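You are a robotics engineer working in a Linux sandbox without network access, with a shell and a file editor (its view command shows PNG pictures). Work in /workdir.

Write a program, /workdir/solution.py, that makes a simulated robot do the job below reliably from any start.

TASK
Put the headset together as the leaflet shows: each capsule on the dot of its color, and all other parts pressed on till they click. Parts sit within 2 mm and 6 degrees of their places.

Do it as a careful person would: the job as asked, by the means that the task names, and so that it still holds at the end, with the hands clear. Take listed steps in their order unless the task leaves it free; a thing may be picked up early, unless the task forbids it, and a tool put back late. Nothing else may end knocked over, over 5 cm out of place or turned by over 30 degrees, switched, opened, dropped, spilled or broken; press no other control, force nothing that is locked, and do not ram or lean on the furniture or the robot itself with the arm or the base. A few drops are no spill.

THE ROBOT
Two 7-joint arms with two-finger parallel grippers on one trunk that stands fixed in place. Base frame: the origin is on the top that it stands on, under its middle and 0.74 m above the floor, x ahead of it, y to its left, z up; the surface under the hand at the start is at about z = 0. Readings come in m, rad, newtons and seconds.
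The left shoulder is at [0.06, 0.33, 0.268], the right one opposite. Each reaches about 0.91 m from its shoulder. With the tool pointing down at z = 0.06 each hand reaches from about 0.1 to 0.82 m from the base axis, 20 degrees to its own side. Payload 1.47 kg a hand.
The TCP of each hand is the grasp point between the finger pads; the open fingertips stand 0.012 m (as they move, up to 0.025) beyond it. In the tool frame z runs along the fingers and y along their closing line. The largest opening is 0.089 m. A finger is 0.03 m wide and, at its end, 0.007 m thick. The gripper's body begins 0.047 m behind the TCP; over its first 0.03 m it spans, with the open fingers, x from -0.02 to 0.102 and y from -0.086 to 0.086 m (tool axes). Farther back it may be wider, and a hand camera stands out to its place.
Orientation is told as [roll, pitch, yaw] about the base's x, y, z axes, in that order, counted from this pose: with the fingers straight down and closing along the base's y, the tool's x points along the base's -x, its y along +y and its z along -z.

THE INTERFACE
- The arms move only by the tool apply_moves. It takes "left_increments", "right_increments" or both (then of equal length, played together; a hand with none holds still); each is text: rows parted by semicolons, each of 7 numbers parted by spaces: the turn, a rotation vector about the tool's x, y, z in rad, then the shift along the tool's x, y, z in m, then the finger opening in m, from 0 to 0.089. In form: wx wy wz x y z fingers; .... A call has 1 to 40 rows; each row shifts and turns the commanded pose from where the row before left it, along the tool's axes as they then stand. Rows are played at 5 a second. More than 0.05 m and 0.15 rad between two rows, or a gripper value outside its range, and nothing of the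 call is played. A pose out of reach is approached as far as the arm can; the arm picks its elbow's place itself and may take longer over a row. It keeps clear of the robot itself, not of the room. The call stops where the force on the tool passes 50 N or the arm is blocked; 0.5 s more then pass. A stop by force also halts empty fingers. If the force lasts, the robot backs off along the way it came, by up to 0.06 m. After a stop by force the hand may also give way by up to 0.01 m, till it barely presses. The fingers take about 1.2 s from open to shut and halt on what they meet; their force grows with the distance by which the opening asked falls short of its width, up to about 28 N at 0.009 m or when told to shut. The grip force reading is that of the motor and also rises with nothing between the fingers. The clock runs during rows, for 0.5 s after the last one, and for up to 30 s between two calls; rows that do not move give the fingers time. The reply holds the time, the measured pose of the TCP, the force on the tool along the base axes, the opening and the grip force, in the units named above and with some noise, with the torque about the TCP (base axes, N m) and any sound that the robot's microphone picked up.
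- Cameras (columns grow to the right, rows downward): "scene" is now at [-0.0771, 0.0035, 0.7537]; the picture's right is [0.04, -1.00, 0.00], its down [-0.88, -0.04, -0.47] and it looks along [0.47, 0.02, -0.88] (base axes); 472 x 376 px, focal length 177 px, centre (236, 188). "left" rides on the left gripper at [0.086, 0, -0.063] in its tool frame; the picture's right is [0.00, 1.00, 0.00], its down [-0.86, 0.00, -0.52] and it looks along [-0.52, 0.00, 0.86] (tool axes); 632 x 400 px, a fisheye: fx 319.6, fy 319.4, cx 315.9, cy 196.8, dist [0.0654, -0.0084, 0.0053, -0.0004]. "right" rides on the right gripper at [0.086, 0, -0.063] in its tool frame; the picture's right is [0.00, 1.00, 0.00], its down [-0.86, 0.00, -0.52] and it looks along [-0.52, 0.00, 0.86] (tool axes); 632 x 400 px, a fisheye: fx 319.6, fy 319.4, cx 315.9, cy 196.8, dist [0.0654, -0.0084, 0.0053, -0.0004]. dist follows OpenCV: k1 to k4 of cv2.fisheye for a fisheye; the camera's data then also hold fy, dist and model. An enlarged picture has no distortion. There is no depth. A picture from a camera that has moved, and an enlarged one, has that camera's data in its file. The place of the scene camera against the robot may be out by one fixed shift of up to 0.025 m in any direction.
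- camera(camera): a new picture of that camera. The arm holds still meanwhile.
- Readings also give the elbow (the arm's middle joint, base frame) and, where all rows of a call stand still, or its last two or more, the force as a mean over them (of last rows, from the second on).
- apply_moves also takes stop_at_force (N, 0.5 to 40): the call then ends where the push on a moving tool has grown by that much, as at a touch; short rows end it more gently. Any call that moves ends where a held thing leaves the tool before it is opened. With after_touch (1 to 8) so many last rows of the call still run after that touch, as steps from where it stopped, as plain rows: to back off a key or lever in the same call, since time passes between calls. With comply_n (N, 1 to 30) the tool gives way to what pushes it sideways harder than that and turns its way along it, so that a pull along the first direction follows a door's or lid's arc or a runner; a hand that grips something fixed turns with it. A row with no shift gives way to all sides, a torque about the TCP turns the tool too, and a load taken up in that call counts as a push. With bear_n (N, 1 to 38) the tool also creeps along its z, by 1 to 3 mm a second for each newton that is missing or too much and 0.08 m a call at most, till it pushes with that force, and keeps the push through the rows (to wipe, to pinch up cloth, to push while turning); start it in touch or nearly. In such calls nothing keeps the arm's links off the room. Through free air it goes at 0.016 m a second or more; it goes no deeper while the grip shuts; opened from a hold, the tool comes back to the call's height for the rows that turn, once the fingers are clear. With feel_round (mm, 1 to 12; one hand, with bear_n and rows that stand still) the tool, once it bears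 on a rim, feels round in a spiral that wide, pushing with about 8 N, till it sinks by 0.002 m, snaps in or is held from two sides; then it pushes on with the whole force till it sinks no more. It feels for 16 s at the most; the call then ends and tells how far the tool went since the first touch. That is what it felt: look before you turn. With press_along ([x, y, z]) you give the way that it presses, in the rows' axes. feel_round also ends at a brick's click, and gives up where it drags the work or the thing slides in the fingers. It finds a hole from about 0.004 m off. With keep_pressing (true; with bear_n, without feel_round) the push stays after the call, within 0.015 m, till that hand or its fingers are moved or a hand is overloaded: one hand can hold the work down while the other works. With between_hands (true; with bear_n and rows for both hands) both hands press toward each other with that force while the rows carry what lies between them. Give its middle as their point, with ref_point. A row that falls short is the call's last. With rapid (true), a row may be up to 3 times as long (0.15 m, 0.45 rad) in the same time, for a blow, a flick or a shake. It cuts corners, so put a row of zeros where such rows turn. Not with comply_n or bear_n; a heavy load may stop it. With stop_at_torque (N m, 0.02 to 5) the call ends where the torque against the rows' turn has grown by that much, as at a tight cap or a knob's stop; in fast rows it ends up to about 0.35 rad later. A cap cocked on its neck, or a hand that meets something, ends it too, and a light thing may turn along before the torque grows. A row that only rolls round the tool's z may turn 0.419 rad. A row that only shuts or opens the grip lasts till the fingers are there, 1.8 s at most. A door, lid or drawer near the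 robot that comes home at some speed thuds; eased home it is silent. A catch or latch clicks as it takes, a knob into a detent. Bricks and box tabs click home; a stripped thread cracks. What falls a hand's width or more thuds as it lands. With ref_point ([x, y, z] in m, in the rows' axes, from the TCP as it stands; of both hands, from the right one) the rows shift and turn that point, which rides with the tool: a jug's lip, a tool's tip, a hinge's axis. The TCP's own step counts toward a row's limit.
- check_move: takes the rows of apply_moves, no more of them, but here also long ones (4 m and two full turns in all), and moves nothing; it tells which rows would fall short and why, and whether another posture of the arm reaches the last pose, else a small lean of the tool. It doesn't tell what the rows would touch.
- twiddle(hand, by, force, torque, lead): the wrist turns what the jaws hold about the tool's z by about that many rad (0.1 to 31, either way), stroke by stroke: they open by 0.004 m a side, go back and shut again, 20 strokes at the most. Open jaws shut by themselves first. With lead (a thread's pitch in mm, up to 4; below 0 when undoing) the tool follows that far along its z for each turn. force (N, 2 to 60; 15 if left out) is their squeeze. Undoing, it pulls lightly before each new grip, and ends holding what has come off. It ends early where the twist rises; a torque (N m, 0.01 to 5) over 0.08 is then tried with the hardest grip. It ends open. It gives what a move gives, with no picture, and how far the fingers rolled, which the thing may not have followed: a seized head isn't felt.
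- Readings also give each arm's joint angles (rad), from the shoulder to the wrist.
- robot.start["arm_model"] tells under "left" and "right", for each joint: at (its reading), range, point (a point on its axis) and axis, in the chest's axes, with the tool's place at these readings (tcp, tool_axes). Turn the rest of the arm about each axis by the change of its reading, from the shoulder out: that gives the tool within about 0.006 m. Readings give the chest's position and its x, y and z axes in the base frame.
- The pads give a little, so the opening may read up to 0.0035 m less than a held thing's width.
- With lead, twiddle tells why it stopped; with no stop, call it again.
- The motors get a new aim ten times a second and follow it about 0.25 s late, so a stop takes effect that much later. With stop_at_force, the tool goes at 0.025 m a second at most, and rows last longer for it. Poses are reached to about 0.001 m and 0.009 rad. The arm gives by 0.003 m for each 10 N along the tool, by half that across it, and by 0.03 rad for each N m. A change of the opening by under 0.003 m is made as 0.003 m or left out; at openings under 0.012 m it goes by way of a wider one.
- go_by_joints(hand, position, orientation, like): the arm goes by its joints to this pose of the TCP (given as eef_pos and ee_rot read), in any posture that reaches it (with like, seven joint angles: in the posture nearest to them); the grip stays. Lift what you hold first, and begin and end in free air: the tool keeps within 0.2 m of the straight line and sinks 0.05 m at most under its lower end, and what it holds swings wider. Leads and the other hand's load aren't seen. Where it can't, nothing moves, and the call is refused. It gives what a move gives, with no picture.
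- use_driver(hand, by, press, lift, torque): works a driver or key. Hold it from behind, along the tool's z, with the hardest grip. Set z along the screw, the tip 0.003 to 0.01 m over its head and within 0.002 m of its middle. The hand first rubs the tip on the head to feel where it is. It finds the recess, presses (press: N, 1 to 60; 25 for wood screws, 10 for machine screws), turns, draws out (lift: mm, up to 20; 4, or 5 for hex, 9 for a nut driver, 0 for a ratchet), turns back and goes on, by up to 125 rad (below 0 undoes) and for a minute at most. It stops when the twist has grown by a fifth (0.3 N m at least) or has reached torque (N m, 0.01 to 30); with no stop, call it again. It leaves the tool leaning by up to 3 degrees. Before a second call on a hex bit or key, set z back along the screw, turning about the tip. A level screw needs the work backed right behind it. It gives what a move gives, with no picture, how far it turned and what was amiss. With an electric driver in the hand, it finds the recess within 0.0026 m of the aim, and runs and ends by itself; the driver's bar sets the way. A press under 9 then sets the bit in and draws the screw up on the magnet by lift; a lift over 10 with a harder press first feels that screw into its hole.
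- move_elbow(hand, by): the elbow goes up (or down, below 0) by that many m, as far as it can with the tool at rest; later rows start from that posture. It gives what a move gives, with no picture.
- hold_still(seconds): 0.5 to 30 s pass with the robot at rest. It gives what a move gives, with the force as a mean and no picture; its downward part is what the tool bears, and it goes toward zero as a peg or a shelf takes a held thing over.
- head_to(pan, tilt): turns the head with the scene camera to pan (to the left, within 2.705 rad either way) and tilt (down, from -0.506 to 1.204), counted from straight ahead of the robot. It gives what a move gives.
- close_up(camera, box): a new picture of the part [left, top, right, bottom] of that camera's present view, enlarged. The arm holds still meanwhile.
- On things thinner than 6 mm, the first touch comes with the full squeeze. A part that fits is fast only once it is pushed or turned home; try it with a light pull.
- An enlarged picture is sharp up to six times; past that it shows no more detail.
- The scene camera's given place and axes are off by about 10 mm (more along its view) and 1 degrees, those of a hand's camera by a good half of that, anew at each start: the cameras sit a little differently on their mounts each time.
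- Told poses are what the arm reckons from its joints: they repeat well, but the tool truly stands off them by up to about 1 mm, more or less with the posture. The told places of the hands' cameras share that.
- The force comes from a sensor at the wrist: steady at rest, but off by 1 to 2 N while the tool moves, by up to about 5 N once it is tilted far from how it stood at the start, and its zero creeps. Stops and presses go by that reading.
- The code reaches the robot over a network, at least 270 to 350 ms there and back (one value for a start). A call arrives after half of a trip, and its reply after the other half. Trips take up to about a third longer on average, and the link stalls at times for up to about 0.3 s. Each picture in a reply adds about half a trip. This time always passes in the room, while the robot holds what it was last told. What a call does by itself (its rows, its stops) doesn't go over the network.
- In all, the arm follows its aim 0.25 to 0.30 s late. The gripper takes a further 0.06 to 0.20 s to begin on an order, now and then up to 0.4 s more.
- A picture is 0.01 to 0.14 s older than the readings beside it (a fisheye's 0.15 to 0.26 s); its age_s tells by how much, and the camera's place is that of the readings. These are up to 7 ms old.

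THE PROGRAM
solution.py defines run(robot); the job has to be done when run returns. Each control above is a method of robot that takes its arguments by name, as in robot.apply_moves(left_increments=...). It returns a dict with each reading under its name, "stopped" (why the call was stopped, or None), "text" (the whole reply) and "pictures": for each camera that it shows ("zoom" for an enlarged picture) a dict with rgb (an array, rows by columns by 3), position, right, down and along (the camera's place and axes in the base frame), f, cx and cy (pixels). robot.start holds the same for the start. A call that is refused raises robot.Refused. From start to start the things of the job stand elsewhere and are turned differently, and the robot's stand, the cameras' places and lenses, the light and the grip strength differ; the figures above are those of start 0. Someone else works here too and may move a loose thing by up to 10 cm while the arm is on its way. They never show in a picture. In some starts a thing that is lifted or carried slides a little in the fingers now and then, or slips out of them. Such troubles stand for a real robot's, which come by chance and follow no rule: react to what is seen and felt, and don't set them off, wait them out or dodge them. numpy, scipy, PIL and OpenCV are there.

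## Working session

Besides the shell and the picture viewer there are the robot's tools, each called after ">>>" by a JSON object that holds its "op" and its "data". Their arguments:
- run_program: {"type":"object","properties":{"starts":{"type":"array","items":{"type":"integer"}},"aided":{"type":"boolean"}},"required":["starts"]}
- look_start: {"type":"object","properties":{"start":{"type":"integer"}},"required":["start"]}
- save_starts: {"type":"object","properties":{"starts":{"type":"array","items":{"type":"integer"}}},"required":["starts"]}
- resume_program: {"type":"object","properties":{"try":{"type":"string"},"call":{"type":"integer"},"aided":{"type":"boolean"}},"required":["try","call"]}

Start 0 reads:
clock: 0.0
left_eef_pos: [0.4206, 0.1936, 0.2661]
left_ee_rot: [0.0, 0.0, 0.0]
left_ft_force: [0.0, 0.0, 0.0]
left_torque: [0.0, 0.0, 0.0]
left_width: 0.0889
left_gripper_force: 0.0
left_joint angles: [0.667, -0.319, -0.271, 2.243, -0.091, 1.208, -2.702]
left_elbow: [0.0338, 0.3682, 0.5619]
right_eef_pos: [0.435, -0.1578, 0.2509]
right_ee_rot: [0.0, 0.0, 0.0]
right_ft_force: [0.0, 0.0, 0.0]
right_torque: [0.0, 0.0, 0.0]
right_width: 0.0889
right_gripper_force: 0.0
right_joint angles: [1.454, -0.353, -0.916, 2.182, -0.3, 1.197, -2.459]
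right_elbow: [0.0929, -0.4061, 0.5541]
chest position: [-0.0001, -0.0, 0.268]
chest axes: [[1.0, -0.0004, 0.0], [0.0004, 1.0, 0.0], [0.0, 0.0, 1.0]]
head pan, tilt: [0.042, 1.084]
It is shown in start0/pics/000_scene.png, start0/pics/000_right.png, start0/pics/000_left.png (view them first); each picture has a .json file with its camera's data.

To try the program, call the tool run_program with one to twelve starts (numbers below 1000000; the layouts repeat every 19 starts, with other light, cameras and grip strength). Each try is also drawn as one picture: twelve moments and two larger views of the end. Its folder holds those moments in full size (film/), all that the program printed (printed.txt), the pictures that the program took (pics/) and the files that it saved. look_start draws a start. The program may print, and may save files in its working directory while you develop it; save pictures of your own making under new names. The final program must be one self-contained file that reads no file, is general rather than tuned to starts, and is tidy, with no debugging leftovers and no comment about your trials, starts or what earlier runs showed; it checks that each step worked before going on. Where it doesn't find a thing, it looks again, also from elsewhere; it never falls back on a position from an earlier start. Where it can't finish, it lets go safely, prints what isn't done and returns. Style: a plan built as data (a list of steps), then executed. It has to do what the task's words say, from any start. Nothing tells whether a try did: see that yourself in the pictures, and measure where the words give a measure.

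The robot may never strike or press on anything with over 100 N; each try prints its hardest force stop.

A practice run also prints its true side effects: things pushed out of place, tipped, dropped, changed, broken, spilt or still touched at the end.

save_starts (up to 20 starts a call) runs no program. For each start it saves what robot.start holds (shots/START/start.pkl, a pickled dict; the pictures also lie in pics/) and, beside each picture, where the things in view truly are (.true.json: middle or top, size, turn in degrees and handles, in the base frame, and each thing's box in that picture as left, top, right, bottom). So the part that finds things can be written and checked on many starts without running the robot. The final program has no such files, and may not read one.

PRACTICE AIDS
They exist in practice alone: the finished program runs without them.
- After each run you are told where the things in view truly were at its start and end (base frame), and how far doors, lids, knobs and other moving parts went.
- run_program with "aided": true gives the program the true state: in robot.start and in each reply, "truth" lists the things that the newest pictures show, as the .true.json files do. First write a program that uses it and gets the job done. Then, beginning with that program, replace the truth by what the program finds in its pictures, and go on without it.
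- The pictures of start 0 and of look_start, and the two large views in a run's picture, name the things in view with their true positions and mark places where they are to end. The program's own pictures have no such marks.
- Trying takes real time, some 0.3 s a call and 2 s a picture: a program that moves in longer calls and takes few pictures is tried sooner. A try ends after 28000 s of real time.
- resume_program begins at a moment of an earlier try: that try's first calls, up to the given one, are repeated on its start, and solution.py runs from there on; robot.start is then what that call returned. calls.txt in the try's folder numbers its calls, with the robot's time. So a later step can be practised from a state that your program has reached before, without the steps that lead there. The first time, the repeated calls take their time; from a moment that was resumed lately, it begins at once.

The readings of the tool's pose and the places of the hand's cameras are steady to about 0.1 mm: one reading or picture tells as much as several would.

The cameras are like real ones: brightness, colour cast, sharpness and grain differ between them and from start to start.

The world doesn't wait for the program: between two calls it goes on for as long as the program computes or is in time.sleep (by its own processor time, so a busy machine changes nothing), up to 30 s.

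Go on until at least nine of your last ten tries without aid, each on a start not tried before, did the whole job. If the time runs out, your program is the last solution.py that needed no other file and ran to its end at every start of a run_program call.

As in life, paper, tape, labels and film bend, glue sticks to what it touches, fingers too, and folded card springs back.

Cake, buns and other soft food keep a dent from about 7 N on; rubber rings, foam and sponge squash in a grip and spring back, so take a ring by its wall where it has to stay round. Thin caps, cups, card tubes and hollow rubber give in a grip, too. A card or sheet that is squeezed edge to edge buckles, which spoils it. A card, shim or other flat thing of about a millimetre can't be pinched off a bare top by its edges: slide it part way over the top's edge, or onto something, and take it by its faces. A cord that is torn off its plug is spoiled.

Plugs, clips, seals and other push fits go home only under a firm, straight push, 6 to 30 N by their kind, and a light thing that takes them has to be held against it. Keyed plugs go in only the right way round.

```bash
cd /workdir; ls -laR . | head -50; cat start0/pics/*.json | head -150
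```

```text
.:
total 16
drwxr-xr-x  4 agent agent 4096 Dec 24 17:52 .
drwxr-xr-x 22 root  root  4096 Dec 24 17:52 ..
drwxr-xr-x  2 agent agent 4096 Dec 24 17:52 pics
drwxr-xr-x  3 agent agent 4096 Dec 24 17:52 start0

./pics:
total 8
drwxr-xr-x 2 agent agent 4096 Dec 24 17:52 .
drwxr-xr-x 4 agent agent 4096 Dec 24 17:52 ..

./start0:
total 12
drwxr-xr-x 3 agent agent 4096 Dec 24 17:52 .
drwxr-xr-x 4 agent agent 4096 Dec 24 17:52 ..
drwxr-xr-x 2 agent agent 4096 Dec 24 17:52 pics

./start0/pics:
total 1000
drwxr-xr-x 2 agent agent   4096 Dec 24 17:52 .
drwxr-xr-x 3 agent agent   4096 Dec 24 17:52 ..
-rw-r--r-- 1 agent agent    270 Jan  1  1970 000_left.json
-rw-r--r-- 1 agent agent 337576 Jan  1  1970 000_left.png
-rw-r--r-- 1 agent agent    273 Jan  1  1970 000_right.json
-rw-r--r-- 1 agent agent 393938 Jan  1  1970 000_right.png
-rw-r--r-- 1 agent agent    197 Jan  1  1970 000_scene.json
-rw-r--r-- 1 agent agent 263359 Jan  1  1970 000_scene.png
{"position": [0.335, 0.1931, 0.329], "right": [0.0003, 1.0, 0.0004], "down": [0.8562, -0.0005, 0.5166], "along": [0.5166, 0.0002, -0.8562], "f": 319.6, "cx": 315.9, "cy": 196.8, "fy": 319.4, "dist": [0.0654, -0.0084, 0.0053, -0.0004], "model": "fisheye", "age_s": 0.174}{"position": [0.3484, -0.1575, 0.3151], "right": [0.0003, 1.0, 0.0005], "down": [0.8561, -0.0005, 0.5169], "along": [0.5169, 0.0003, -0.8561], "f": 319.6, "cx": 315.9, "cy": 196.8, "fy": 319.4, "dist": [0.0654, -0.0084, 0.0053, -0.0004], "model": "fisheye", "age_s": 0.239}{"position": [-0.0771, 0.0035, 0.7537], "right": [0.041, -0.9992, 0.0], "down": [-0.8831, -0.0362, -0.4679], "along": [0.4675, 0.0192, -0.8838], "f": 176.9, "cx": 236.0, "cy": 188.0, "age_s": 0.04}
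```

View /workdir/start0/pics/000_scene.png

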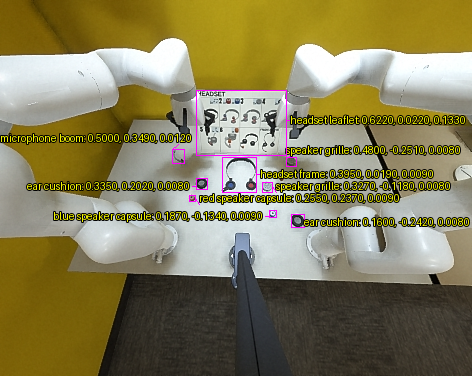

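View /workdir/start0/pics/000_right.png

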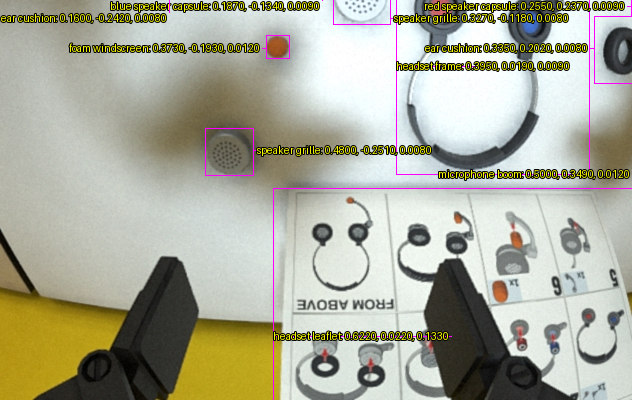

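View /workdir/start0/pics/000_left.png

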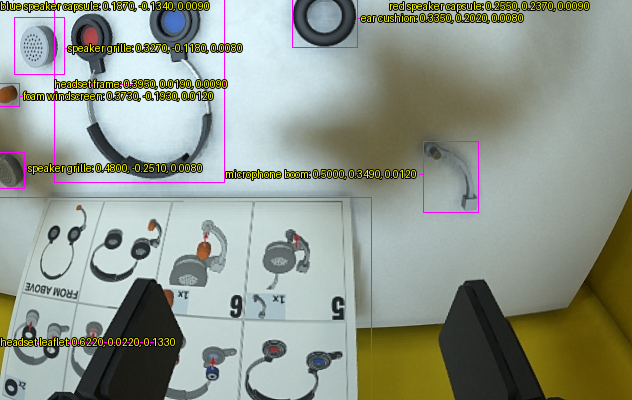

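>>> {"op": "save_starts", "data": {"starts": [0,1,2,3,4,5,6,7,8,9,10,11,12,13,14,15,16,17,18]}}

```text
shots/0: start.pkl, pics/000_scene.true.json, pics/000_right.true.json, pics/000_left.true.json
shots/1: start.pkl, pics/000_scene.true.json, pics/000_right.true.json, pics/000_left.true.json
shots/2: start.pkl, pics/000_scene.true.json, pics/000_right.true.json, pics/000_left.true.json
shots/3: start.pkl, pics/000_scene.true.json, pics/000_right.true.json, pics/000_left.true.json
shots/4: start.pkl, pics/000_scene.true.json, pics/000_right.true.json, pics/000_left.true.json
shots/5: start.pkl, pics/000_scene.true.json, pics/000_right.true.json, pics/000_left.true.json
shots/6: start.pkl, pics/000_scene.true.json, pics/000_right.true.json, pics/000_left.true.json
shots/7: start.pkl, pics/000_scene.true.json, pics/000_right.true.json, pics/000_left.true.json
shots/8: start.pkl, pics/000_scene.true.json, pics/000_right.true.json, pics/000_left.true.json
shots/9: start.pkl, pics/000_scene.true.json, pics/000_right.true.json, pics/000_left.true.json
shots/10: start.pkl, pics/000_scene.true.json, pics/000_right.true.json, pics/000_left.true.json
shots/11: start.pkl, pics/000_scene.true.json, pics/000_right.true.json, pics/000_left.true.json
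shots/12: start.pkl, pics/000_scene.true.json, pics/000_right.true.json, pics/000_left.true.json
shots/13: start.pkl, pics/000_scene.true.json, pics/000_right.true.json, pics/000_left.true.json
shots/14: start.pkl, pics/000_scene.true.json, pics/000_right.true.json, pics/000_left.true.json
shots/15: start.pkl, pics/000_scene.true.json, pics/000_right.true.json, pics/000_left.true.json
shots/16: start.pkl, pics/000_scene.true.json, pics/000_right.true.json, pics/000_left.true.json
shots/17: start.pkl, pics/000_scene.true.json, pics/000_right.true.json, pics/000_left.true.json
shots/18: start.pkl, pics/000_scene.true.json, pics/000_right.true.json, pics/000_left.true.json
```

>>> {"op": "look_start", "data": {"start": 1}}

```text
clock: 0.0
left_eef_pos: [0.3968, 0.5334, 0.3258]
left_ee_rot: [-0.001, 0.002, 0.0]
left_ft_force: [0.0, 0.0, 0.0]
left_torque: [0.0, 0.0, 0.0]
left_width: 0.0887
left_gripper_force: 0.0
left_joint angles: [-1.03, -0.319, 0.412, 2.054, 0.127, 1.386, 2.482]
left_elbow: [0.0539, 0.28, 0.5611]
right_eef_pos: [0.3876, 0.0575, 0.2979]
right_ee_rot: [0.0, 0.002, 0.005]
right_ft_force: [0.0, 0.0, 0.0]
right_torque: [0.0, 0.0, 0.0]
right_width: 0.0887
right_gripper_force: 0.1
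right_joint angles: [0.787, 0.098, 0.087, 1.723, -0.007, 1.321, -2.272]
right_elbow: [0.1141, -0.27, 0.555]
chest position: [0.0002, -0.0001, 0.2678]
chest axes: [[1.0, 0.0, 0.0], [0.0, 1.0, 0.0], [0.0, 0.0, 1.0]]
head pan, tilt: [0.546, 1.049]
pictures: runs/002_start1/pics/000_scene.png, runs/002_start1/pics/000_right.png, runs/002_start1/pics/000_left.png
```

```bash
cd /workdir; ls -R shots/0 runs; cat shots/0/pics/000_scene.true.json; python3 -c "
import pickle
d=pickle.load(open('shots/0/start.pkl','rb'))
for k,v in d.items():
    if k=='pictures':
        for c,p in v.items(): print(c,{a:(b if a!='rgb' else b.shape) for a,b in p.items()})
    else: print(k,repr(v))
"; nproc; free -g; python3 -V; pip list 2>/dev/null
```

```text
runs:
002_start1

runs/002_start1:
pics

runs/002_start1/pics:
000_left.json
000_left.png
000_right.json
000_right.png
000_scene.json
000_scene.png

shots/0:
pics
start.pkl

shots/0/pics:
000_left.json
000_left.png
000_left.true.json
000_right.json
000_right.png
000_right.true.json
000_scene.json
000_scene.png
000_scene.true.json
{"time_s": 0.0, "things": [{"name": "headset frame", "centre": [0.395, 0.019, 0.009], "size": [0.168, 0.2, 0.018], "yaw": -89.0, "tilt": 0, "foot_top_z": [0.0, 0.018], "box": [222, 157, 256, 192]}, {"name": "blue speaker capsule", "centre": [0.187, -0.134, 0.009], "size": [0.028, 0.028, 0.017], "yaw": 113.0, "tilt": 0, "foot_top_z": [0.0, 0.017], "box": [269, 210, 276, 217]}, {"name": "red speaker capsule", "centre": [0.255, 0.237, 0.009], "size": [0.028, 0.028, 0.017], "yaw": 66.0, "tilt": 0, "foot_top_z": [0.0, 0.017], "box": [189, 195, 195, 201]}, {"name": "speaker grille", "centre": [0.327, -0.118, 0.008], "size": [0.047, 0.047, 0.017], "yaw": 78.0, "tilt": 0, "foot_top_z": [0.0, 0.017], "box": [262, 182, 272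, 192]}, {"name": "ear cushion", "centre": [0.335, 0.202, 0.008], "size": [0.057, 0.057, 0.017], "yaw": -130.0, "tilt": 0, "foot_top_z": [0.0, 0.017], "box": [196, 178, 207, 189]}, {"name": "speaker grille", "centre": [0.48, -0.251, 0.008], "size": [0.047, 0.047, 0.017], "yaw": -62.0, "tilt": 0, "foot_top_z": [0.0, 0.017], "box": [286, 157, 296, 166]}, {"name": "ear cushion", "centre": [0.16, -0.242, 0.008], "size": [0.057, 0.057, 0.017], "yaw": -151.0, "tilt": 0, "foot_top_z": [0.0, 0.017], "box": [291, 214, 304, 227]}, {"name": "microphone boom", "centre": [0.5, 0.349, 0.012], "size": [0.068, 0.09, 0.024], "yaw": -83.0, "tilt": 0, "foot_top_z": [0.0, 0.024], "box": [172, 149, 184, 163]}, {"name": "foam windscreen", "centre": [0.373, -0.193, 0.012], "size": [0.02, 0.02, 0.023], "yaw": 4.0, "tilt": 0, "foot_top_z": [0.0, 0.023]}, {"name": "headset leaflet", "centre": [0.622, 0.022, 0.133], "size": [0.42, 0.193, 0.265], "yaw": -90.0, "tilt": 0, "foot_top_z": [0.0, 0.265], "box": [196, 90, 286, 155]}]}stopped None
text 'clock: 0.0\nleft_eef_pos: [0.4206, 0.1936, 0.2661]\nleft_ee_rot: [0.0, 0.0, 0.0]\nleft_ft_force: [0.0, 0.0, 0.0]\nleft_torque: [0.0, 0.0, 0.0]\nleft_width: 0.0889\nleft_gripper_force: 0.0\nleft_joint angles: [0.667, -0.319, -0.271, 2.243, -0.091, 1.208, -2.702]\nleft_elbow: [0.0338, 0.3682, 0.5619]\nright_eef_pos: [0.435, -0.1578, 0.2509]\nright_ee_rot: [0.0, 0.0, 0.0]\nright_ft_force: [0.0, 0.0, 0.0]\nright_torque: [0.0, 0.0, 0.0]\nright_width: 0.0889\nright_gripper_force: 0.0\nright_joint angles: [1.454, -0.353, -0.916, 2.182, -0.3, 1.197, -2.459]\nright_elbow: [0.0929, -0.4061, 0.5541]\nchest position: [-0.0001, -0.0, 0.268]\nchest axes: [[1.0, -0.0004, 0.0], [0.0004, 1.0, 0.0], [0.0, 0.0, 1.0]]\nhead pan, tilt: [0.042, 1.084]'
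clock 0.0
left_eef_pos [0.4206, 0.1936, 0.2661]
left_ee_rot [0.0, 0.0, 0.0]
left_ft_force [0.0, 0.0, 0.0]
left_torque [0.0, 0.0, 0.0]
left_width 0.0889
left_gripper_force 0.0
left_joint angles [0.667, -0.319, -0.271, 2.243, -0.091, 1.208, -2.702]
left_elbow [0.0338, 0.3682, 0.5619]
right_eef_pos [0.435, -0.1578, 0.2509]
right_ee_rot [0.0, 0.0, 0.0]
right_ft_force [0.0, 0.0, 0.0]
right_torque [0.0, 0.0, 0.0]
right_width 0.0889
right_gripper_force 0.0
right_joint angles [1.454, -0.353, -0.916, 2.182, -0.3, 1.197, -2.459]
right_elbow [0.0929, -0.4061, 0.5541]
chest position [-0.0001, -0.0, 0.268]
chest axes [[1.0, -0.0004, 0.0], [0.0004, 1.0, 0.0], [0.0, 0.0, 1.0]]
head pan, tilt [0.042, 1.084]
scene {'position': array([-0.0771,  0.0035,  0.7537]), 'right': array([ 0.041 , -0.9992,  0.    ]), 'down': array([-0.8831, -0.0362, -0.4679]), 'along': array([ 0.4675,  0.0192, -0.8838]), 'f': 176.9, 'cx': 236.0, 'cy': 188.0, 'age_s': 0.04, 'rgb': (376, 472, 3)}
right {'position': array([ 0.3484, -0.1575,  0.3151]), 'right': array([3.e-04, 1.e+00, 5.e-04]), 'down': array([ 8.561e-01, -5.000e-04,  5.169e-01]), 'along': array([ 5.169e-01,  3.000e-04, -8.561e-01]), 'f': 319.6, 'cx': 315.9, 'cy': 196.8, 'fy': 319.4, 'dist': array([ 0.0654, -0.0084,  0.0053, -0.0004]), 'model': 'fisheye', 'age_s': 0.239, 'rgb': (400, 632, 3)}
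left {'position': array([0.335 , 0.1931, 0.329 ]), 'right': array([3.e-04, 1.e+00, 4.e-04]), 'down': array([ 8.562e-01, -5.000e-04,  5.166e-01]), 'along': array([ 5.166e-01,  2.000e-04, -8.562e-01]), 'f': 319.6, 'cx': 315.9, 'cy': 196.8, 'fy': 319.4, 'dist': array([ 0.0654, -0.0084,  0.0053, -0.0004]), 'model': 'fisheye', 'age_s': 0.174, 'rgb': (400, 632, 3)}
arm_model {'left': {'at': [0.66672, -0.3187, -0.2707, 2.24222, -0.08988, 1.20829, -2.70107], 'range': [[-3.05433, 3.05433], [-2.02458, 2.05949], [-3.05433, 3.05433], [-0.05236, 3.15905], [-3.05433, 3.05433], [-1.65806, 3.10669], [-3.05433, 3.05433]], 'point': [[0.06, 0.33, 0.0], [0.06, 0.33, 0.0], [-0.0121, 0.3868, 0.2783], [0.0343, 0.3681, 0.2941], [0.3516, 0.226, 0.2449], [0.3516, 0.226, 0.2449], [0.4204, 0.1936, 0.1479]], 'axis': [[0.0, 0.0, -1.0], [0.6184, 0.7858, 0.0], [0.2462, -0.1937, -0.9497], [0.3963, 0.9143, -0.0838], [-0.8456, 0.3991, 0.3545], [0.4269, 0.9043, 0.0002], [-0.0002, -0.0001, 1.0]], 'slides': [False, False, False, False, False, False, False], 'tcp': [0.4204, 0.1936, -0.0019], 'tool_axes': [[-1.0, 0.0004, -0.0002], [0.0004, 1.0, 0.0001], [0.0002, 0.0001, -1.0]]}, 'right': {'at': [1.45456, -0.35325, -0.91612, 2.18131, -0.2995, 1.1966, -2.45952], 'range': [[-3.05433, 3.05433], [-2.02458, 2.05949], [-3.05433, 3.05433], [-0.05236, 3.15905], [-3.05433, 3.05433], [-1.65806, 3.10669], [-3.05433, 3.05433]], 'point': [[0.06, -0.33, 0.0], [0.06, -0.33, 0.0], [0.0482, -0.4307, 0.2749], [0.0931, -0.4057, 0.286], [0.3761, -0.2055, 0.2298], [0.3761, -0.2055, 0.2298], [0.4351, -0.1576, 0.1329]], 'axis': [[0.0, 0.0, 1.0], [-0.9933, 0.116, 0.0], [-0.0401, -0.3437, 0.9382], [-0.5185, 0.8098, 0.2745], [0.7228, 0.5866, -0.3653], [-0.6302, 0.7764, -0.0002], [0.0004, 0.0, -1.0]], 'slides': [False, False, False, False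, False, False, False], 'tcp': [0.4352, -0.1576, -0.0169], 'tool_axes': [[-1.0, 0.0003, -0.0004], [0.0003, 1.0, 0.0], [0.0004, 0.0, -1.0]]}}
2
               total        used        free      shared  buff/cache   available
Mem:               3           0           3           0           0           3
Swap:              0           0           0
Python 3.13.15
```

View /workdir/runs/002_start1/pics/000_scene.png

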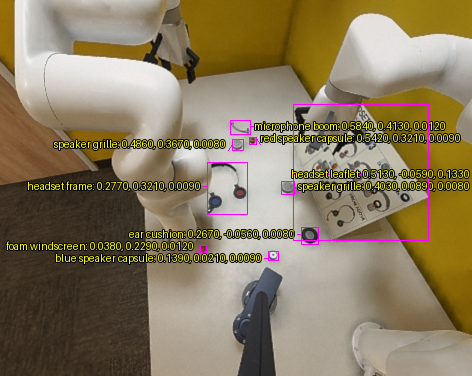

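```bash
cd /workdir; cat > tab.py <<'E'
import json,glob,pickle
for s in range(19):
    d=pickle.load(open(f'shots/{s}/start.pkl','rb'))
    print('---',s,d['left_eef_pos'],d['right_eef_pos'],d['left_ee_rot'],d['right_ee_rot'],d['head pan, tilt'])
    seen={}
    for c in ('scene','left','right'):
        for t in json.load(open(f'shots/{s}/pics/000_{c}.true.json'))['things']:
            k=(t['name'],tuple(t['centre']))
            seen.setdefault(k,[t,''])
            if 'box' in t: seen[k][1]+=c[0]
    for k,(t,c) in sorted(seen.items()):
        print('   ',t['name'].ljust(22),t['centre'],t['size'],t['yaw'],t['tilt'],c,{a:b for a,b in t.items() if a not in('name','centre','size','yaw','tilt','box','foot_top_z')} or '')
E
python3 tab.py
```

```text
--- 0 [0.4206, 0.1936, 0.2661] [0.435, -0.1578, 0.2509] [0.0, 0.0, 0.0] [0.0, 0.0, 0.0] [0.042, 1.084]
    blue speaker capsule   [0.187, -0.134, 0.009] [0.028, 0.028, 0.017] 113.0 0 slr 
    ear cushion            [0.16, -0.242, 0.008] [0.057, 0.057, 0.017] -151.0 0 sr 
    ear cushion            [0.335, 0.202, 0.008] [0.057, 0.057, 0.017] -130.0 0 slr 
    foam windscreen        [0.373, -0.193, 0.012] [0.02, 0.02, 0.023] 4.0 0 lr 
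    headset frame          [0.395, 0.019, 0.009] [0.168, 0.2, 0.018] -89.0 0 slr 
    headset leaflet        [0.622, 0.022, 0.133] [0.42, 0.193, 0.265] -90.0 0 slr 
    microphone boom        [0.5, 0.349, 0.012] [0.068, 0.09, 0.024] -83.0 0 slr 
    red speaker capsule    [0.255, 0.237, 0.009] [0.028, 0.028, 0.017] 66.0 0 slr 
    speaker grille         [0.327, -0.118, 0.008] [0.047, 0.047, 0.017] 78.0 0 slr 
    speaker grille         [0.48, -0.251, 0.008] [0.047, 0.047, 0.017] -62.0 0 slr 
--- 1 [0.3968, 0.5334, 0.3258] [0.3876, 0.0575, 0.2979] [-0.001, 0.002, 0.0] [0.0, 0.002, 0.005] [0.546, 1.049]
    blue speaker capsule   [0.139, 0.021, 0.009] [0.028, 0.028, 0.017] -130.0 0 slr 
    ear cushion            [0.267, -0.056, 0.008] [0.057, 0.057, 0.017] -79.0 0 slr 
    ear cushion            [0.345, 0.619, 0.008] [0.057, 0.057, 0.017] 86.0 0 lr 
    foam windscreen        [0.038, 0.229, 0.012] [0.02, 0.02, 0.023] -171.0 0 sl 
    headset frame          [0.277, 0.321, 0.009] [0.168, 0.2, 0.018] -36.0 0 slr 
    headset leaflet        [0.513, -0.059, 0.133] [0.42, 0.193, 0.265] -138.0 0 slr 
    microphone boom        [0.584, 0.413, 0.012] [0.068, 0.09, 0.024] -40.0 0 slr 
    red speaker capsule    [0.542, 0.321, 0.009] [0.028, 0.028, 0.017] 3.0 0 slr 
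    speaker grille         [0.403, 0.089, 0.008] [0.047, 0.047, 0.017] 59.0 0 slr 
    speaker grille         [0.486, 0.367, 0.008] [0.047, 0.047, 0.017] 60.0 0 slr 
--- 2 [0.4483, 0.2987, 0.2773] [0.4565, -0.0775, 0.275] [0.0, 0.0, -0.002] [-0.002, 0.0, 0.0] [0.003, 1.154]
    blue speaker capsule   [0.227, 0.261, 0.009] [0.028, 0.028, 0.017] -129.0 0 slr 
    ear cushion            [0.107, 0.09, 0.008] [0.057, 0.057, 0.017] 147.0 0 s 
    ear cushion            [0.298, -0.294, 0.008] [0.057, 0.057, 0.017] 145.0 0 slr 
    foam windscreen        [0.159, 0.002, 0.012] [0.02, 0.02, 0.023] -153.0 0 slr 
    headset frame          [0.343, 0.134, 0.009] [0.168, 0.2, 0.018] -94.0 0 slr 
    headset leaflet        [0.59, 0.072, 0.133] [0.42, 0.193, 0.265] -86.0 0 slr 
    microphone boom        [0.24, 0.339, 0.012] [0.068, 0.09, 0.024] -96.0 0 slr 
    red speaker capsule    [0.391, 0.369, 0.009] [0.028, 0.028, 0.017] 60.0 0 slr 
    speaker grille         [0.364, 0.273, 0.008] [0.047, 0.047, 0.017] -49.0 0 slr 
    speaker grille         [0.377, -0.107, 0.008] [0.047, 0.047, 0.017] 132.0 0 slr 
--- 3 [0.4578, 0.0675, 0.2563] [0.4132, -0.2627, 0.3438] [0.0, 0.0, -0.002] [0.0, 0.002, -0.001] [-0.042, 1.129]
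    blue speaker capsule   [0.243, -0.061, 0.009] [0.028, 0.028, 0.017] -1.0 0 slr 
    ear cushion            [0.126, -0.008, 0.008] [0.057, 0.057, 0.017] 176.0 0 sr 
    ear cushion            [0.389, -0.417, 0.008] [0.057, 0.057, 0.017] 177.0 0 slr 
    foam windscreen        [0.306, -0.26, 0.012] [0.02, 0.02, 0.023] -50.0 0 lr 
    headset frame          [0.394, -0.029, 0.009] [0.168, 0.2, 0.018] 177.0 0 slr 
    headset leaflet        [0.651, 0.045, 0.133] [0.42, 0.193, 0.265] -94.0 0 slr 
    microphone boom        [0.351, 0.258, 0.012] [0.068, 0.09, 0.024] -7.0 0 slr 
    red speaker capsule    [0.219, 0.272, 0.009] [0.028, 0.028, 0.017] 56.0 0 slr 
    speaker grille         [0.258, -0.118, 0.008] [0.047, 0.047, 0.017] -92.0 0 slr 
    speaker grille         [0.418, 0.154, 0.008] [0.047, 0.047, 0.017] 132.0 0 slr 
--- 4 [0.3743, 0.1124, 0.3195] [0.3958, -0.2397, 0.3194] [-0.004, 0.004, 0.002] [0.0, 0.0, -0.002] [0.037, 1.169]
    blue speaker capsule   [0.15, -0.015, 0.009] [0.028, 0.028, 0.017] 159.0 0 slr 
    ear cushion            [0.111, -0.231, 0.008] [0.057, 0.057, 0.017] -60.0 0 slr 
    ear cushion            [0.28, 0.222, 0.008] [0.057, 0.057, 0.017] 121.0 0 slr 
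    foam windscreen        [0.061, -0.062, 0.012] [0.02, 0.02, 0.023] 153.0 0 lr 
    headset frame          [0.312, -0.055, 0.009] [0.168, 0.2, 0.018] -111.0 0 slr 
    headset leaflet        [0.552, 0.015, 0.133] [0.42, 0.193, 0.265] -89.0 0 slr 
    microphone boom        [0.189, 0.399, 0.012] [0.068, 0.09, 0.024] 94.0 0 sl 
    red speaker capsule    [0.162, 0.098, 0.009] [0.028, 0.028, 0.017] -12.0 0 slr 
    speaker grille         [0.172, 0.246, 0.008] [0.047, 0.047, 0.017] -122.0 0 slr 
    speaker grille         [0.272, -0.292, 0.008] [0.047, 0.047, 0.017] 119.0 0 slr 
--- 5 [0.462, -0.0191, 0.2415] [0.4378, -0.4703, 0.3375] [0.0, 0.0, -0.002] [-0.002, -0.002, 0.0] [-0.274, 1.143]
    blue speaker capsule   [0.273, 0.065, 0.009] [0.028, 0.028, 0.017] 5.0 0 slr 
    ear cushion            [0.201, -0.154, 0.008] [0.057, 0.057, 0.017] -104.0 0 slr 
    ear cushion            [0.337, -0.341, 0.008] [0.057, 0.057, 0.017] -171.0 0 slr 
    foam windscreen        [0.244, -0.407, 0.012] [0.02, 0.02, 0.023] -49.0 0 lr 
    headset frame          [0.377, -0.092, 0.009] [0.168, 0.2, 0.018] -164.0 0 slr 
    headset leaflet        [0.644, -0.024, 0.133] [0.42, 0.193, 0.265] -94.0 0 slr 
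    microphone boom        [0.171, 0.188, 0.012] [0.068, 0.09, 0.024] 136.0 0 sl 
    red speaker capsule    [0.295, 0.163, 0.009] [0.028, 0.028, 0.017] -159.0 0 slr 
    speaker grille         [0.28, -0.256, 0.008] [0.047, 0.047, 0.017] -97.0 0 slr 
    speaker grille         [0.375, 0.145, 0.008] [0.047, 0.047, 0.017] 18.0 0 slr 
--- 6 [0.4256, 0.1835, 0.2832] [0.3813, -0.0898, 0.3089] [0.0, 0.0, 0.0] [0.0, 0.0, 0.0] [0.089, 1.045]
    blue speaker capsule   [0.253, -0.053, 0.009] [0.028, 0.028, 0.017] -53.0 0 slr 
    ear cushion            [0.43, -0.296, 0.008] [0.057, 0.057, 0.017] 151.0 0 slr 
    ear cushion            [0.461, 0.317, 0.008] [0.057, 0.057, 0.017] 158.0 0 slr 
    foam windscreen        [0.206, -0.12, 0.012] [0.02, 0.02, 0.023] 127.0 0 slr 
    headset frame          [0.42, 0.169, 0.009] [0.168, 0.2, 0.018] -97.0 0 slr 
    headset leaflet        [0.653, 0.059, 0.133] [0.42, 0.193, 0.265] -88.0 0 slr 
    microphone boom        [0.211, 0.239, 0.012] [0.068, 0.09, 0.024] 37.0 0 slr 
    red speaker capsule    [0.237, 0.002, 0.009] [0.028, 0.028, 0.017] 96.0 0 slr 
    speaker grille         [0.398, -0.069, 0.008] [0.047, 0.047, 0.017] -54.0 0 slr 
    speaker grille         [0.519, 0.416, 0.008] [0.047, 0.047, 0.017] -55.0 0 slr 
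--- 7 [0.4343, 0.161, 0.2873] [0.4324, -0.2384, 0.2467] [0.0, 0.0, 0.0] [0.0, 0.0, -0.002] [0.058, 1.121]
    blue speaker capsule   [0.182, 0.049, 0.009] [0.028, 0.028, 0.017] -129.0 0 slr 
    ear cushion            [0.146, 0.13, 0.008] [0.057, 0.057, 0.017] 35.0 0 slr 
    ear cushion            [0.317, -0.223, 0.008] [0.057, 0.057, 0.017] -80.0 0 slr 
    foam windscreen        [0.388, -0.17, 0.012] [0.02, 0.02, 0.023] 106.0 0 slr 
    headset frame          [0.372, -0.001, 0.009] [0.168, 0.2, 0.018] -166.0 0 slr 
    headset leaflet        [0.664, -0.013, 0.133] [0.42, 0.193, 0.265] -90.0 0 slr 
    microphone boom        [0.267, 0.337, 0.012] [0.068, 0.09, 0.024] -36.0 0 sl 
    red speaker capsule    [0.366, 0.23, 0.009] [0.028, 0.028, 0.017] 49.0 0 slr 
    speaker grille         [0.209, -0.02, 0.008] [0.047, 0.047, 0.017] -176.0 0 slr 
    speaker grille         [0.427, -0.317, 0.008] [0.047, 0.047, 0.017] -2.0 0 slr 
--- 8 [0.4533, 0.2149, 0.2813] [0.3744, -0.116, 0.3025] [0.0, 0.0, 0.0] [-0.001, 0.002, 0.0] [0.147, 1.138]
    blue speaker capsule   [0.196, -0.246, 0.009] [0.028, 0.028, 0.017] 93.0 0 slr 
    ear cushion            [0.028, 0.213, 0.008] [0.057, 0.057, 0.017] 150.0 0 sr 
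    ear cushion            [0.313, -0.249, 0.008] [0.057, 0.057, 0.017] -12.0 0 slr 
    foam windscreen        [0.363, -0.328, 0.012] [0.02, 0.02, 0.023] -39.0 0 slr 
    headset frame          [0.265, 0.045, 0.009] [0.168, 0.2, 0.018] -75.0 0 slr 
    headset leaflet        [0.541, 0.017, 0.133] [0.42, 0.193, 0.265] -94.0 0 slr 
    microphone boom        [0.357, 0.403, 0.012] [0.068, 0.09, 0.024] 35.0 0 slr 
    red speaker capsule    [0.312, 0.307, 0.009] [0.028, 0.028, 0.017] 100.0 0 slr 
    speaker grille         [0.177, -0.11, 0.008] [0.047, 0.047, 0.017] 155.0 0 slr 
    speaker grille         [0.235, 0.211, 0.008] [0.047, 0.047, 0.017] 5.0 0 slr 
--- 9 [0.4625, -0.0149, 0.2623] [0.3865, -0.4642, 0.2959] [0.0, 0.0, 0.0] [0.002, 0.0, 0.0] [-0.211, 1.129]
    blue speaker capsule   [0.342, -0.286, 0.009] [0.028, 0.028, 0.017] -2.0 0 slr 
    ear cushion            [0.013, 0.121, 0.008] [0.057, 0.057, 0.017] 106.0 0 s 
    ear cushion            [0.172, -0.319, 0.008] [0.057, 0.057, 0.017] -83.0 0 slr 
    foam windscreen        [0.11, -0.073, 0.012] [0.02, 0.02, 0.023] 109.0 0 r 
    headset frame          [0.305, 0.015, 0.009] [0.168, 0.2, 0.018] -89.0 0 slr 
    headset leaflet        [0.536, -0.111, 0.133] [0.42, 0.193, 0.265] -87.0 0 slr 
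    microphone boom        [0.111, 0.089, 0.012] [0.068, 0.09, 0.024] -94.0 0 s 
    red speaker capsule    [0.13, -0.159, 0.009] [0.028, 0.028, 0.017] 15.0 0 sr 
    speaker grille         [0.26, -0.145, 0.008] [0.047, 0.047, 0.017] -163.0 0 slr 
    speaker grille         [0.473, 0.17, 0.008] [0.047, 0.047, 0.017] 126.0 0 slr 
--- 10 [0.4449, 0.1267, 0.2472] [0.3918, -0.2466, 0.319] [0.002, 0.002, -0.004] [0.0, -0.002, -0.002] [-0.021, 1.227]
    blue speaker capsule   [-0.009, -0.25, 0.009] [0.028, 0.028, 0.017] -30.0 0 s 
    ear cushion            [0.343, -0.247, 0.008] [0.057, 0.057, 0.017] 43.0 0 slr 
    ear cushion            [0.353, 0.285, 0.008] [0.057, 0.057, 0.017] -152.0 0 slr 
    foam windscreen        [0.145, -0.229, 0.012] [0.02, 0.02, 0.023] 173.0 0 slr 
    headset frame          [0.236, -0.052, 0.009] [0.168, 0.2, 0.018] -166.0 0 slr 
    headset leaflet        [0.543, -0.036, 0.133] [0.42, 0.193, 0.265] -87.0 0 slr 
    microphone boom        [0.03, 0.186, 0.012] [0.068, 0.09, 0.024] 63.0 0 sr 
    red speaker capsule    [0.31, 0.122, 0.009] [0.028, 0.028, 0.017] 125.0 0 slr 
    speaker grille         [0.212, 0.155, 0.008] [0.047, 0.047, 0.017] 62.0 0 slr 
    speaker grille         [0.41, -0.417, 0.008] [0.047, 0.047, 0.017] -101.0 0 slr 
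--- 11 [0.2822, 0.6633, 0.2584] [0.3901, -0.0348, 0.3274] [0.0, 0.0, 0.0] [0.0, 0.0, 0.0] [0.194, 1.052]
    blue speaker capsule   [0.213, -0.015, 0.009] [0.028, 0.028, 0.017] -90.0 0 sr 
    ear cushion            [0.437, -0.152, 0.008] [0.057, 0.057, 0.017] 164.0 0 slr 
    ear cushion            [0.481, 0.365, 0.008] [0.057, 0.057, 0.017] -76.0 0 slr 
    foam windscreen        [0.462, -0.035, 0.012] [0.02, 0.02, 0.023] 21.0 0 lr 
    headset frame          [0.395, 0.13, 0.009] [0.168, 0.2, 0.018] 10.0 0 slr 
    headset leaflet        [0.639, 0.153, 0.133] [0.42, 0.193, 0.265] -92.0 0 slr 
    microphone boom        [0.196, 0.303, 0.012] [0.068, 0.09, 0.024] -23.0 0 slr 
    red speaker capsule    [0.22, 0.141, 0.009] [0.028, 0.028, 0.017] 34.0 0 slr 
    speaker grille         [0.231, 0.08, 0.008] [0.047, 0.047, 0.017] 84.0 0 slr 
    speaker grille         [0.324, -0.099, 0.008] [0.047, 0.047, 0.017] -15.0 0 slr 
--- 12 [0.2925, 0.4394, 0.2637] [0.4627, 0.0091, 0.2996] [-0.003, -0.002, 0.002] [0.002, 0.0, 0.002] [0.684, 0.949]
    blue speaker capsule   [0.225, 0.145, 0.009] [0.028, 0.028, 0.017] 177.0 0 slr 
    ear cushion            [0.321, 0.225, 0.008] [0.057, 0.057, 0.017] 126.0 0 slr 
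    ear cushion            [0.638, 0.272, 0.008] [0.057, 0.057, 0.017] -30.0 0 slr 
    foam windscreen        [0.134, 0.014, 0.012] [0.02, 0.02, 0.023] 127.0 0 lr 
    headset frame          [0.444, 0.52, 0.009] [0.168, 0.2, 0.018] -20.0 0 slr 
    headset leaflet        [0.5, -0.071, 0.133] [0.42, 0.193, 0.265] -125.0 0 slr 
    microphone boom        [0.559, 0.339, 0.012] [0.068, 0.09, 0.024] 50.0 0 slr 
    red speaker capsule    [0.267, 0.334, 0.009] [0.028, 0.028, 0.017] -56.0 0 lr 
    speaker grille         [0.245, 0.264, 0.008] [0.047, 0.047, 0.017] 93.0 0 slr 
    speaker grille         [0.483, 0.224, 0.008] [0.047, 0.047, 0.017] -23.0 0 slr 
--- 13 [0.4445, 0.1296, 0.2813] [0.4222, -0.1918, 0.265] [0.0, 0.002, 0.0] [0.002, 0.0, -0.003] [-0.094, 1.079]
    blue speaker capsule   [0.441, -0.341, 0.009] [0.028, 0.028, 0.017] 85.0 0 slr 
    ear cushion            [0.183, -0.055, 0.008] [0.057, 0.057, 0.017] -95.0 0 slr 
    ear cushion            [0.408, 0.205, 0.008] [0.057, 0.057, 0.017] 57.0 0 slr 
    foam windscreen        [0.471, -0.218, 0.012] [0.02, 0.02, 0.023] -136.0 0 slr 
    headset frame          [0.381, -0.042, 0.009] [0.168, 0.2, 0.018] -97.0 0 slr 
    headset leaflet        [0.64, -0.185, 0.133] [0.42, 0.193, 0.265] -89.0 0 slr 
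    microphone boom        [0.146, 0.194, 0.012] [0.068, 0.09, 0.024] 76.0 0 slr 
    red speaker capsule    [0.208, 0.022, 0.009] [0.028, 0.028, 0.017] -32.0 0 slr 
    speaker grille         [0.323, -0.354, 0.008] [0.047, 0.047, 0.017] 126.0 0 slr 
    speaker grille         [0.38, -0.191, 0.008] [0.047, 0.047, 0.017] -116.0 0 slr 
--- 14 [0.3494, 0.1755, 0.3369] [0.4294, -0.1732, 0.2532] [0.0, 0.0, -0.003] [0.0, 0.0, -0.002] [0.188, 1.068]
    blue speaker capsule   [0.313, -0.083, 0.009] [0.028, 0.028, 0.017] -16.0 0 slr 
    ear cushion            [0.32, 0.331, 0.008] [0.057, 0.057, 0.017] 100.0 0 slr 
    ear cushion            [0.413, -0.108, 0.008] [0.057, 0.057, 0.017] 138.0 0 slr 
    foam windscreen        [0.242, -0.252, 0.012] [0.02, 0.02, 0.023] -176.0 0 slr 
    headset frame          [0.408, 0.072, 0.009] [0.168, 0.2, 0.018] 179.0 0 slr 
    headset leaflet        [0.637, 0.052, 0.133] [0.42, 0.193, 0.265] -97.0 0 slr 
    microphone boom        [0.359, 0.509, 0.012] [0.068, 0.09, 0.024] -35.0 0 sl 
    red speaker capsule    [0.213, -0.003, 0.009] [0.028, 0.028, 0.017] -144.0 0 slr 
    speaker grille         [0.217, 0.217, 0.008] [0.047, 0.047, 0.017] 93.0 0 slr 
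    speaker grille         [0.339, -0.194, 0.008] [0.047, 0.047, 0.017] 98.0 0 slr 
--- 15 [0.3384, 0.1964, 0.3465] [0.4536, -0.0911, 0.2807] [0.0, 0.0, -0.003] [0.0, 0.0, 0.0] [0.208, 1.084]
    blue speaker capsule   [0.334, -0.273, 0.009] [0.028, 0.028, 0.017] -104.0 0 slr 
    ear cushion            [0.339, 0.357, 0.008] [0.057, 0.057, 0.017] -54.0 0 slr 
    ear cushion            [0.484, -0.117, 0.008] [0.057, 0.057, 0.017] 22.0 0 slr 
    foam windscreen        [0.193, -0.022, 0.012] [0.02, 0.02, 0.023] -81.0 0 lr 
    headset frame          [0.388, 0.042, 0.009] [0.168, 0.2, 0.018] -98.0 0 slr 
    headset leaflet        [0.65, 0.124, 0.133] [0.42, 0.193, 0.265] -87.0 0 slr 
    microphone boom        [0.21, 0.334, 0.012] [0.068, 0.09, 0.024] -4.0 0 slr 
    red speaker capsule    [0.242, -0.013, 0.009] [0.028, 0.028, 0.017] -23.0 0 slr 
    speaker grille         [0.409, 0.187, 0.008] [0.047, 0.047, 0.017] 60.0 0 slr 
    speaker grille         [0.426, -0.198, 0.008] [0.047, 0.047, 0.017] 102.0 0 slr 
--- 16 [0.368, 0.134, 0.3185] [0.4213, -0.1919, 0.2904] [0.0, 0.0, 0.0] [0.0, -0.002, -0.002] [0.044, 1.096]
    blue speaker capsule   [0.225, -0.275, 0.009] [0.028, 0.028, 0.017] 144.0 0 slr 
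    ear cushion            [0.156, -0.056, 0.008] [0.057, 0.057, 0.017] -48.0 0 slr 
    ear cushion            [0.463, 0.209, 0.008] [0.057, 0.057, 0.017] 26.0 0 slr 
    foam windscreen        [0.447, -0.258, 0.012] [0.02, 0.02, 0.023] 6.0 0 slr 
    headset frame          [0.353, -0.07, 0.009] [0.168, 0.2, 0.018] 179.0 0 slr 
    headset leaflet        [0.652, 0.031, 0.133] [0.42, 0.193, 0.265] -91.0 0 slr 
    microphone boom        [0.314, 0.282, 0.012] [0.068, 0.09, 0.024] -57.0 0 slr 
    red speaker capsule    [0.187, 0.072, 0.009] [0.028, 0.028, 0.017] -20.0 0 slr 
    speaker grille         [0.36, -0.274, 0.008] [0.047, 0.047, 0.017] 42.0 0 slr 
    speaker grille         [0.498, 0.077, 0.008] [0.047, 0.047, 0.017] 82.0 0 slr 
--- 17 [0.3848, 0.0732, 0.2852] [0.3846, -0.2574, 0.3162] [0.002, 0.0, 0.0] [0.0, -0.002, -0.002] [0.159, 1.121]
    blue speaker capsule   [0.195, -0.2, 0.009] [0.028, 0.028, 0.017] 112.0 0 slr 
    ear cushion            [0.245, 0.181, 0.008] [0.057, 0.057, 0.017] 45.0 0 slr 
    ear cushion            [0.345, -0.181, 0.008] [0.057, 0.057, 0.017] 39.0 0 slr 
    foam windscreen        [0.125, -0.156, 0.012] [0.02, 0.02, 0.023] 53.0 0 lr 
    headset frame          [0.343, 0.004, 0.009] [0.168, 0.2, 0.018] 165.0 0 slr 
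    headset leaflet        [0.605, -0.104, 0.133] [0.42, 0.193, 0.265] -93.0 0 slr 
    microphone boom        [0.118, 0.22, 0.012] [0.068, 0.09, 0.024] -6.0 0 slr 
    red speaker capsule    [0.187, -0.051, 0.009] [0.028, 0.028, 0.017] 58.0 0 slr 
    speaker grille         [0.169, 0.065, 0.008] [0.047, 0.047, 0.017] 161.0 0 slr 
    speaker grille         [0.429, 0.187, 0.008] [0.047, 0.047, 0.017] 10.0 0 slr 
--- 18 [0.4615, -0.0421, 0.2513] [0.3364, -0.4676, 0.3474] [-0.004, -0.002, 0.002] [0.0, 0.0, -0.002] [-0.319, 1.068]
    blue speaker capsule   [0.227, -0.187, 0.009] [0.028, 0.028, 0.017] 58.0 0 slr 
    ear cushion            [0.376, -0.309, 0.008] [0.057, 0.057, 0.017] 58.0 0 slr 
    ear cushion            [0.525, 0.127, 0.008] [0.057, 0.057, 0.017] -10.0 0 slr 
    foam windscreen        [0.347, -0.477, 0.012] [0.02, 0.02, 0.023] -3.0 0 lr 
    headset frame          [0.234, -0.341, 0.009] [0.168, 0.2, 0.018] -180.0 0 slr 
    headset leaflet        [0.586, -0.178, 0.133] [0.42, 0.193, 0.265] -90.0 0 slr 
    microphone boom        [0.073, 0.141, 0.012] [0.068, 0.09, 0.024] -74.0 0 s 
    red speaker capsule    [0.196, 0.109, 0.009] [0.028, 0.028, 0.017] 177.0 0 slr 
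    speaker grille         [0.275, -0.044, 0.008] [0.047, 0.047, 0.017] -6.0 0 slr 
    speaker grille         [0.379, 0.078, 0.008] [0.047, 0.047, 0.017] 104.0 0 slr 
```

```bash
cd /workdir; python3 -c "
from PIL import Image
import numpy as np,pickle
for part,rng in enumerate([range(0,9),range(9,19)]):
    ims=[pickle.load(open(f'shots/{s}/start.pkl','rb'))['pictures']['scene']['rgb'] for s in rng]
    W=Image.new('RGB',(472*4,376*3))
    for i,im in enumerate(ims): W.paste(Image.fromarray(im),((i%4)*472,(i//4)*376))
    W.save(f'pics/scenes{part}.png')
"
```

```text
(no output)
```

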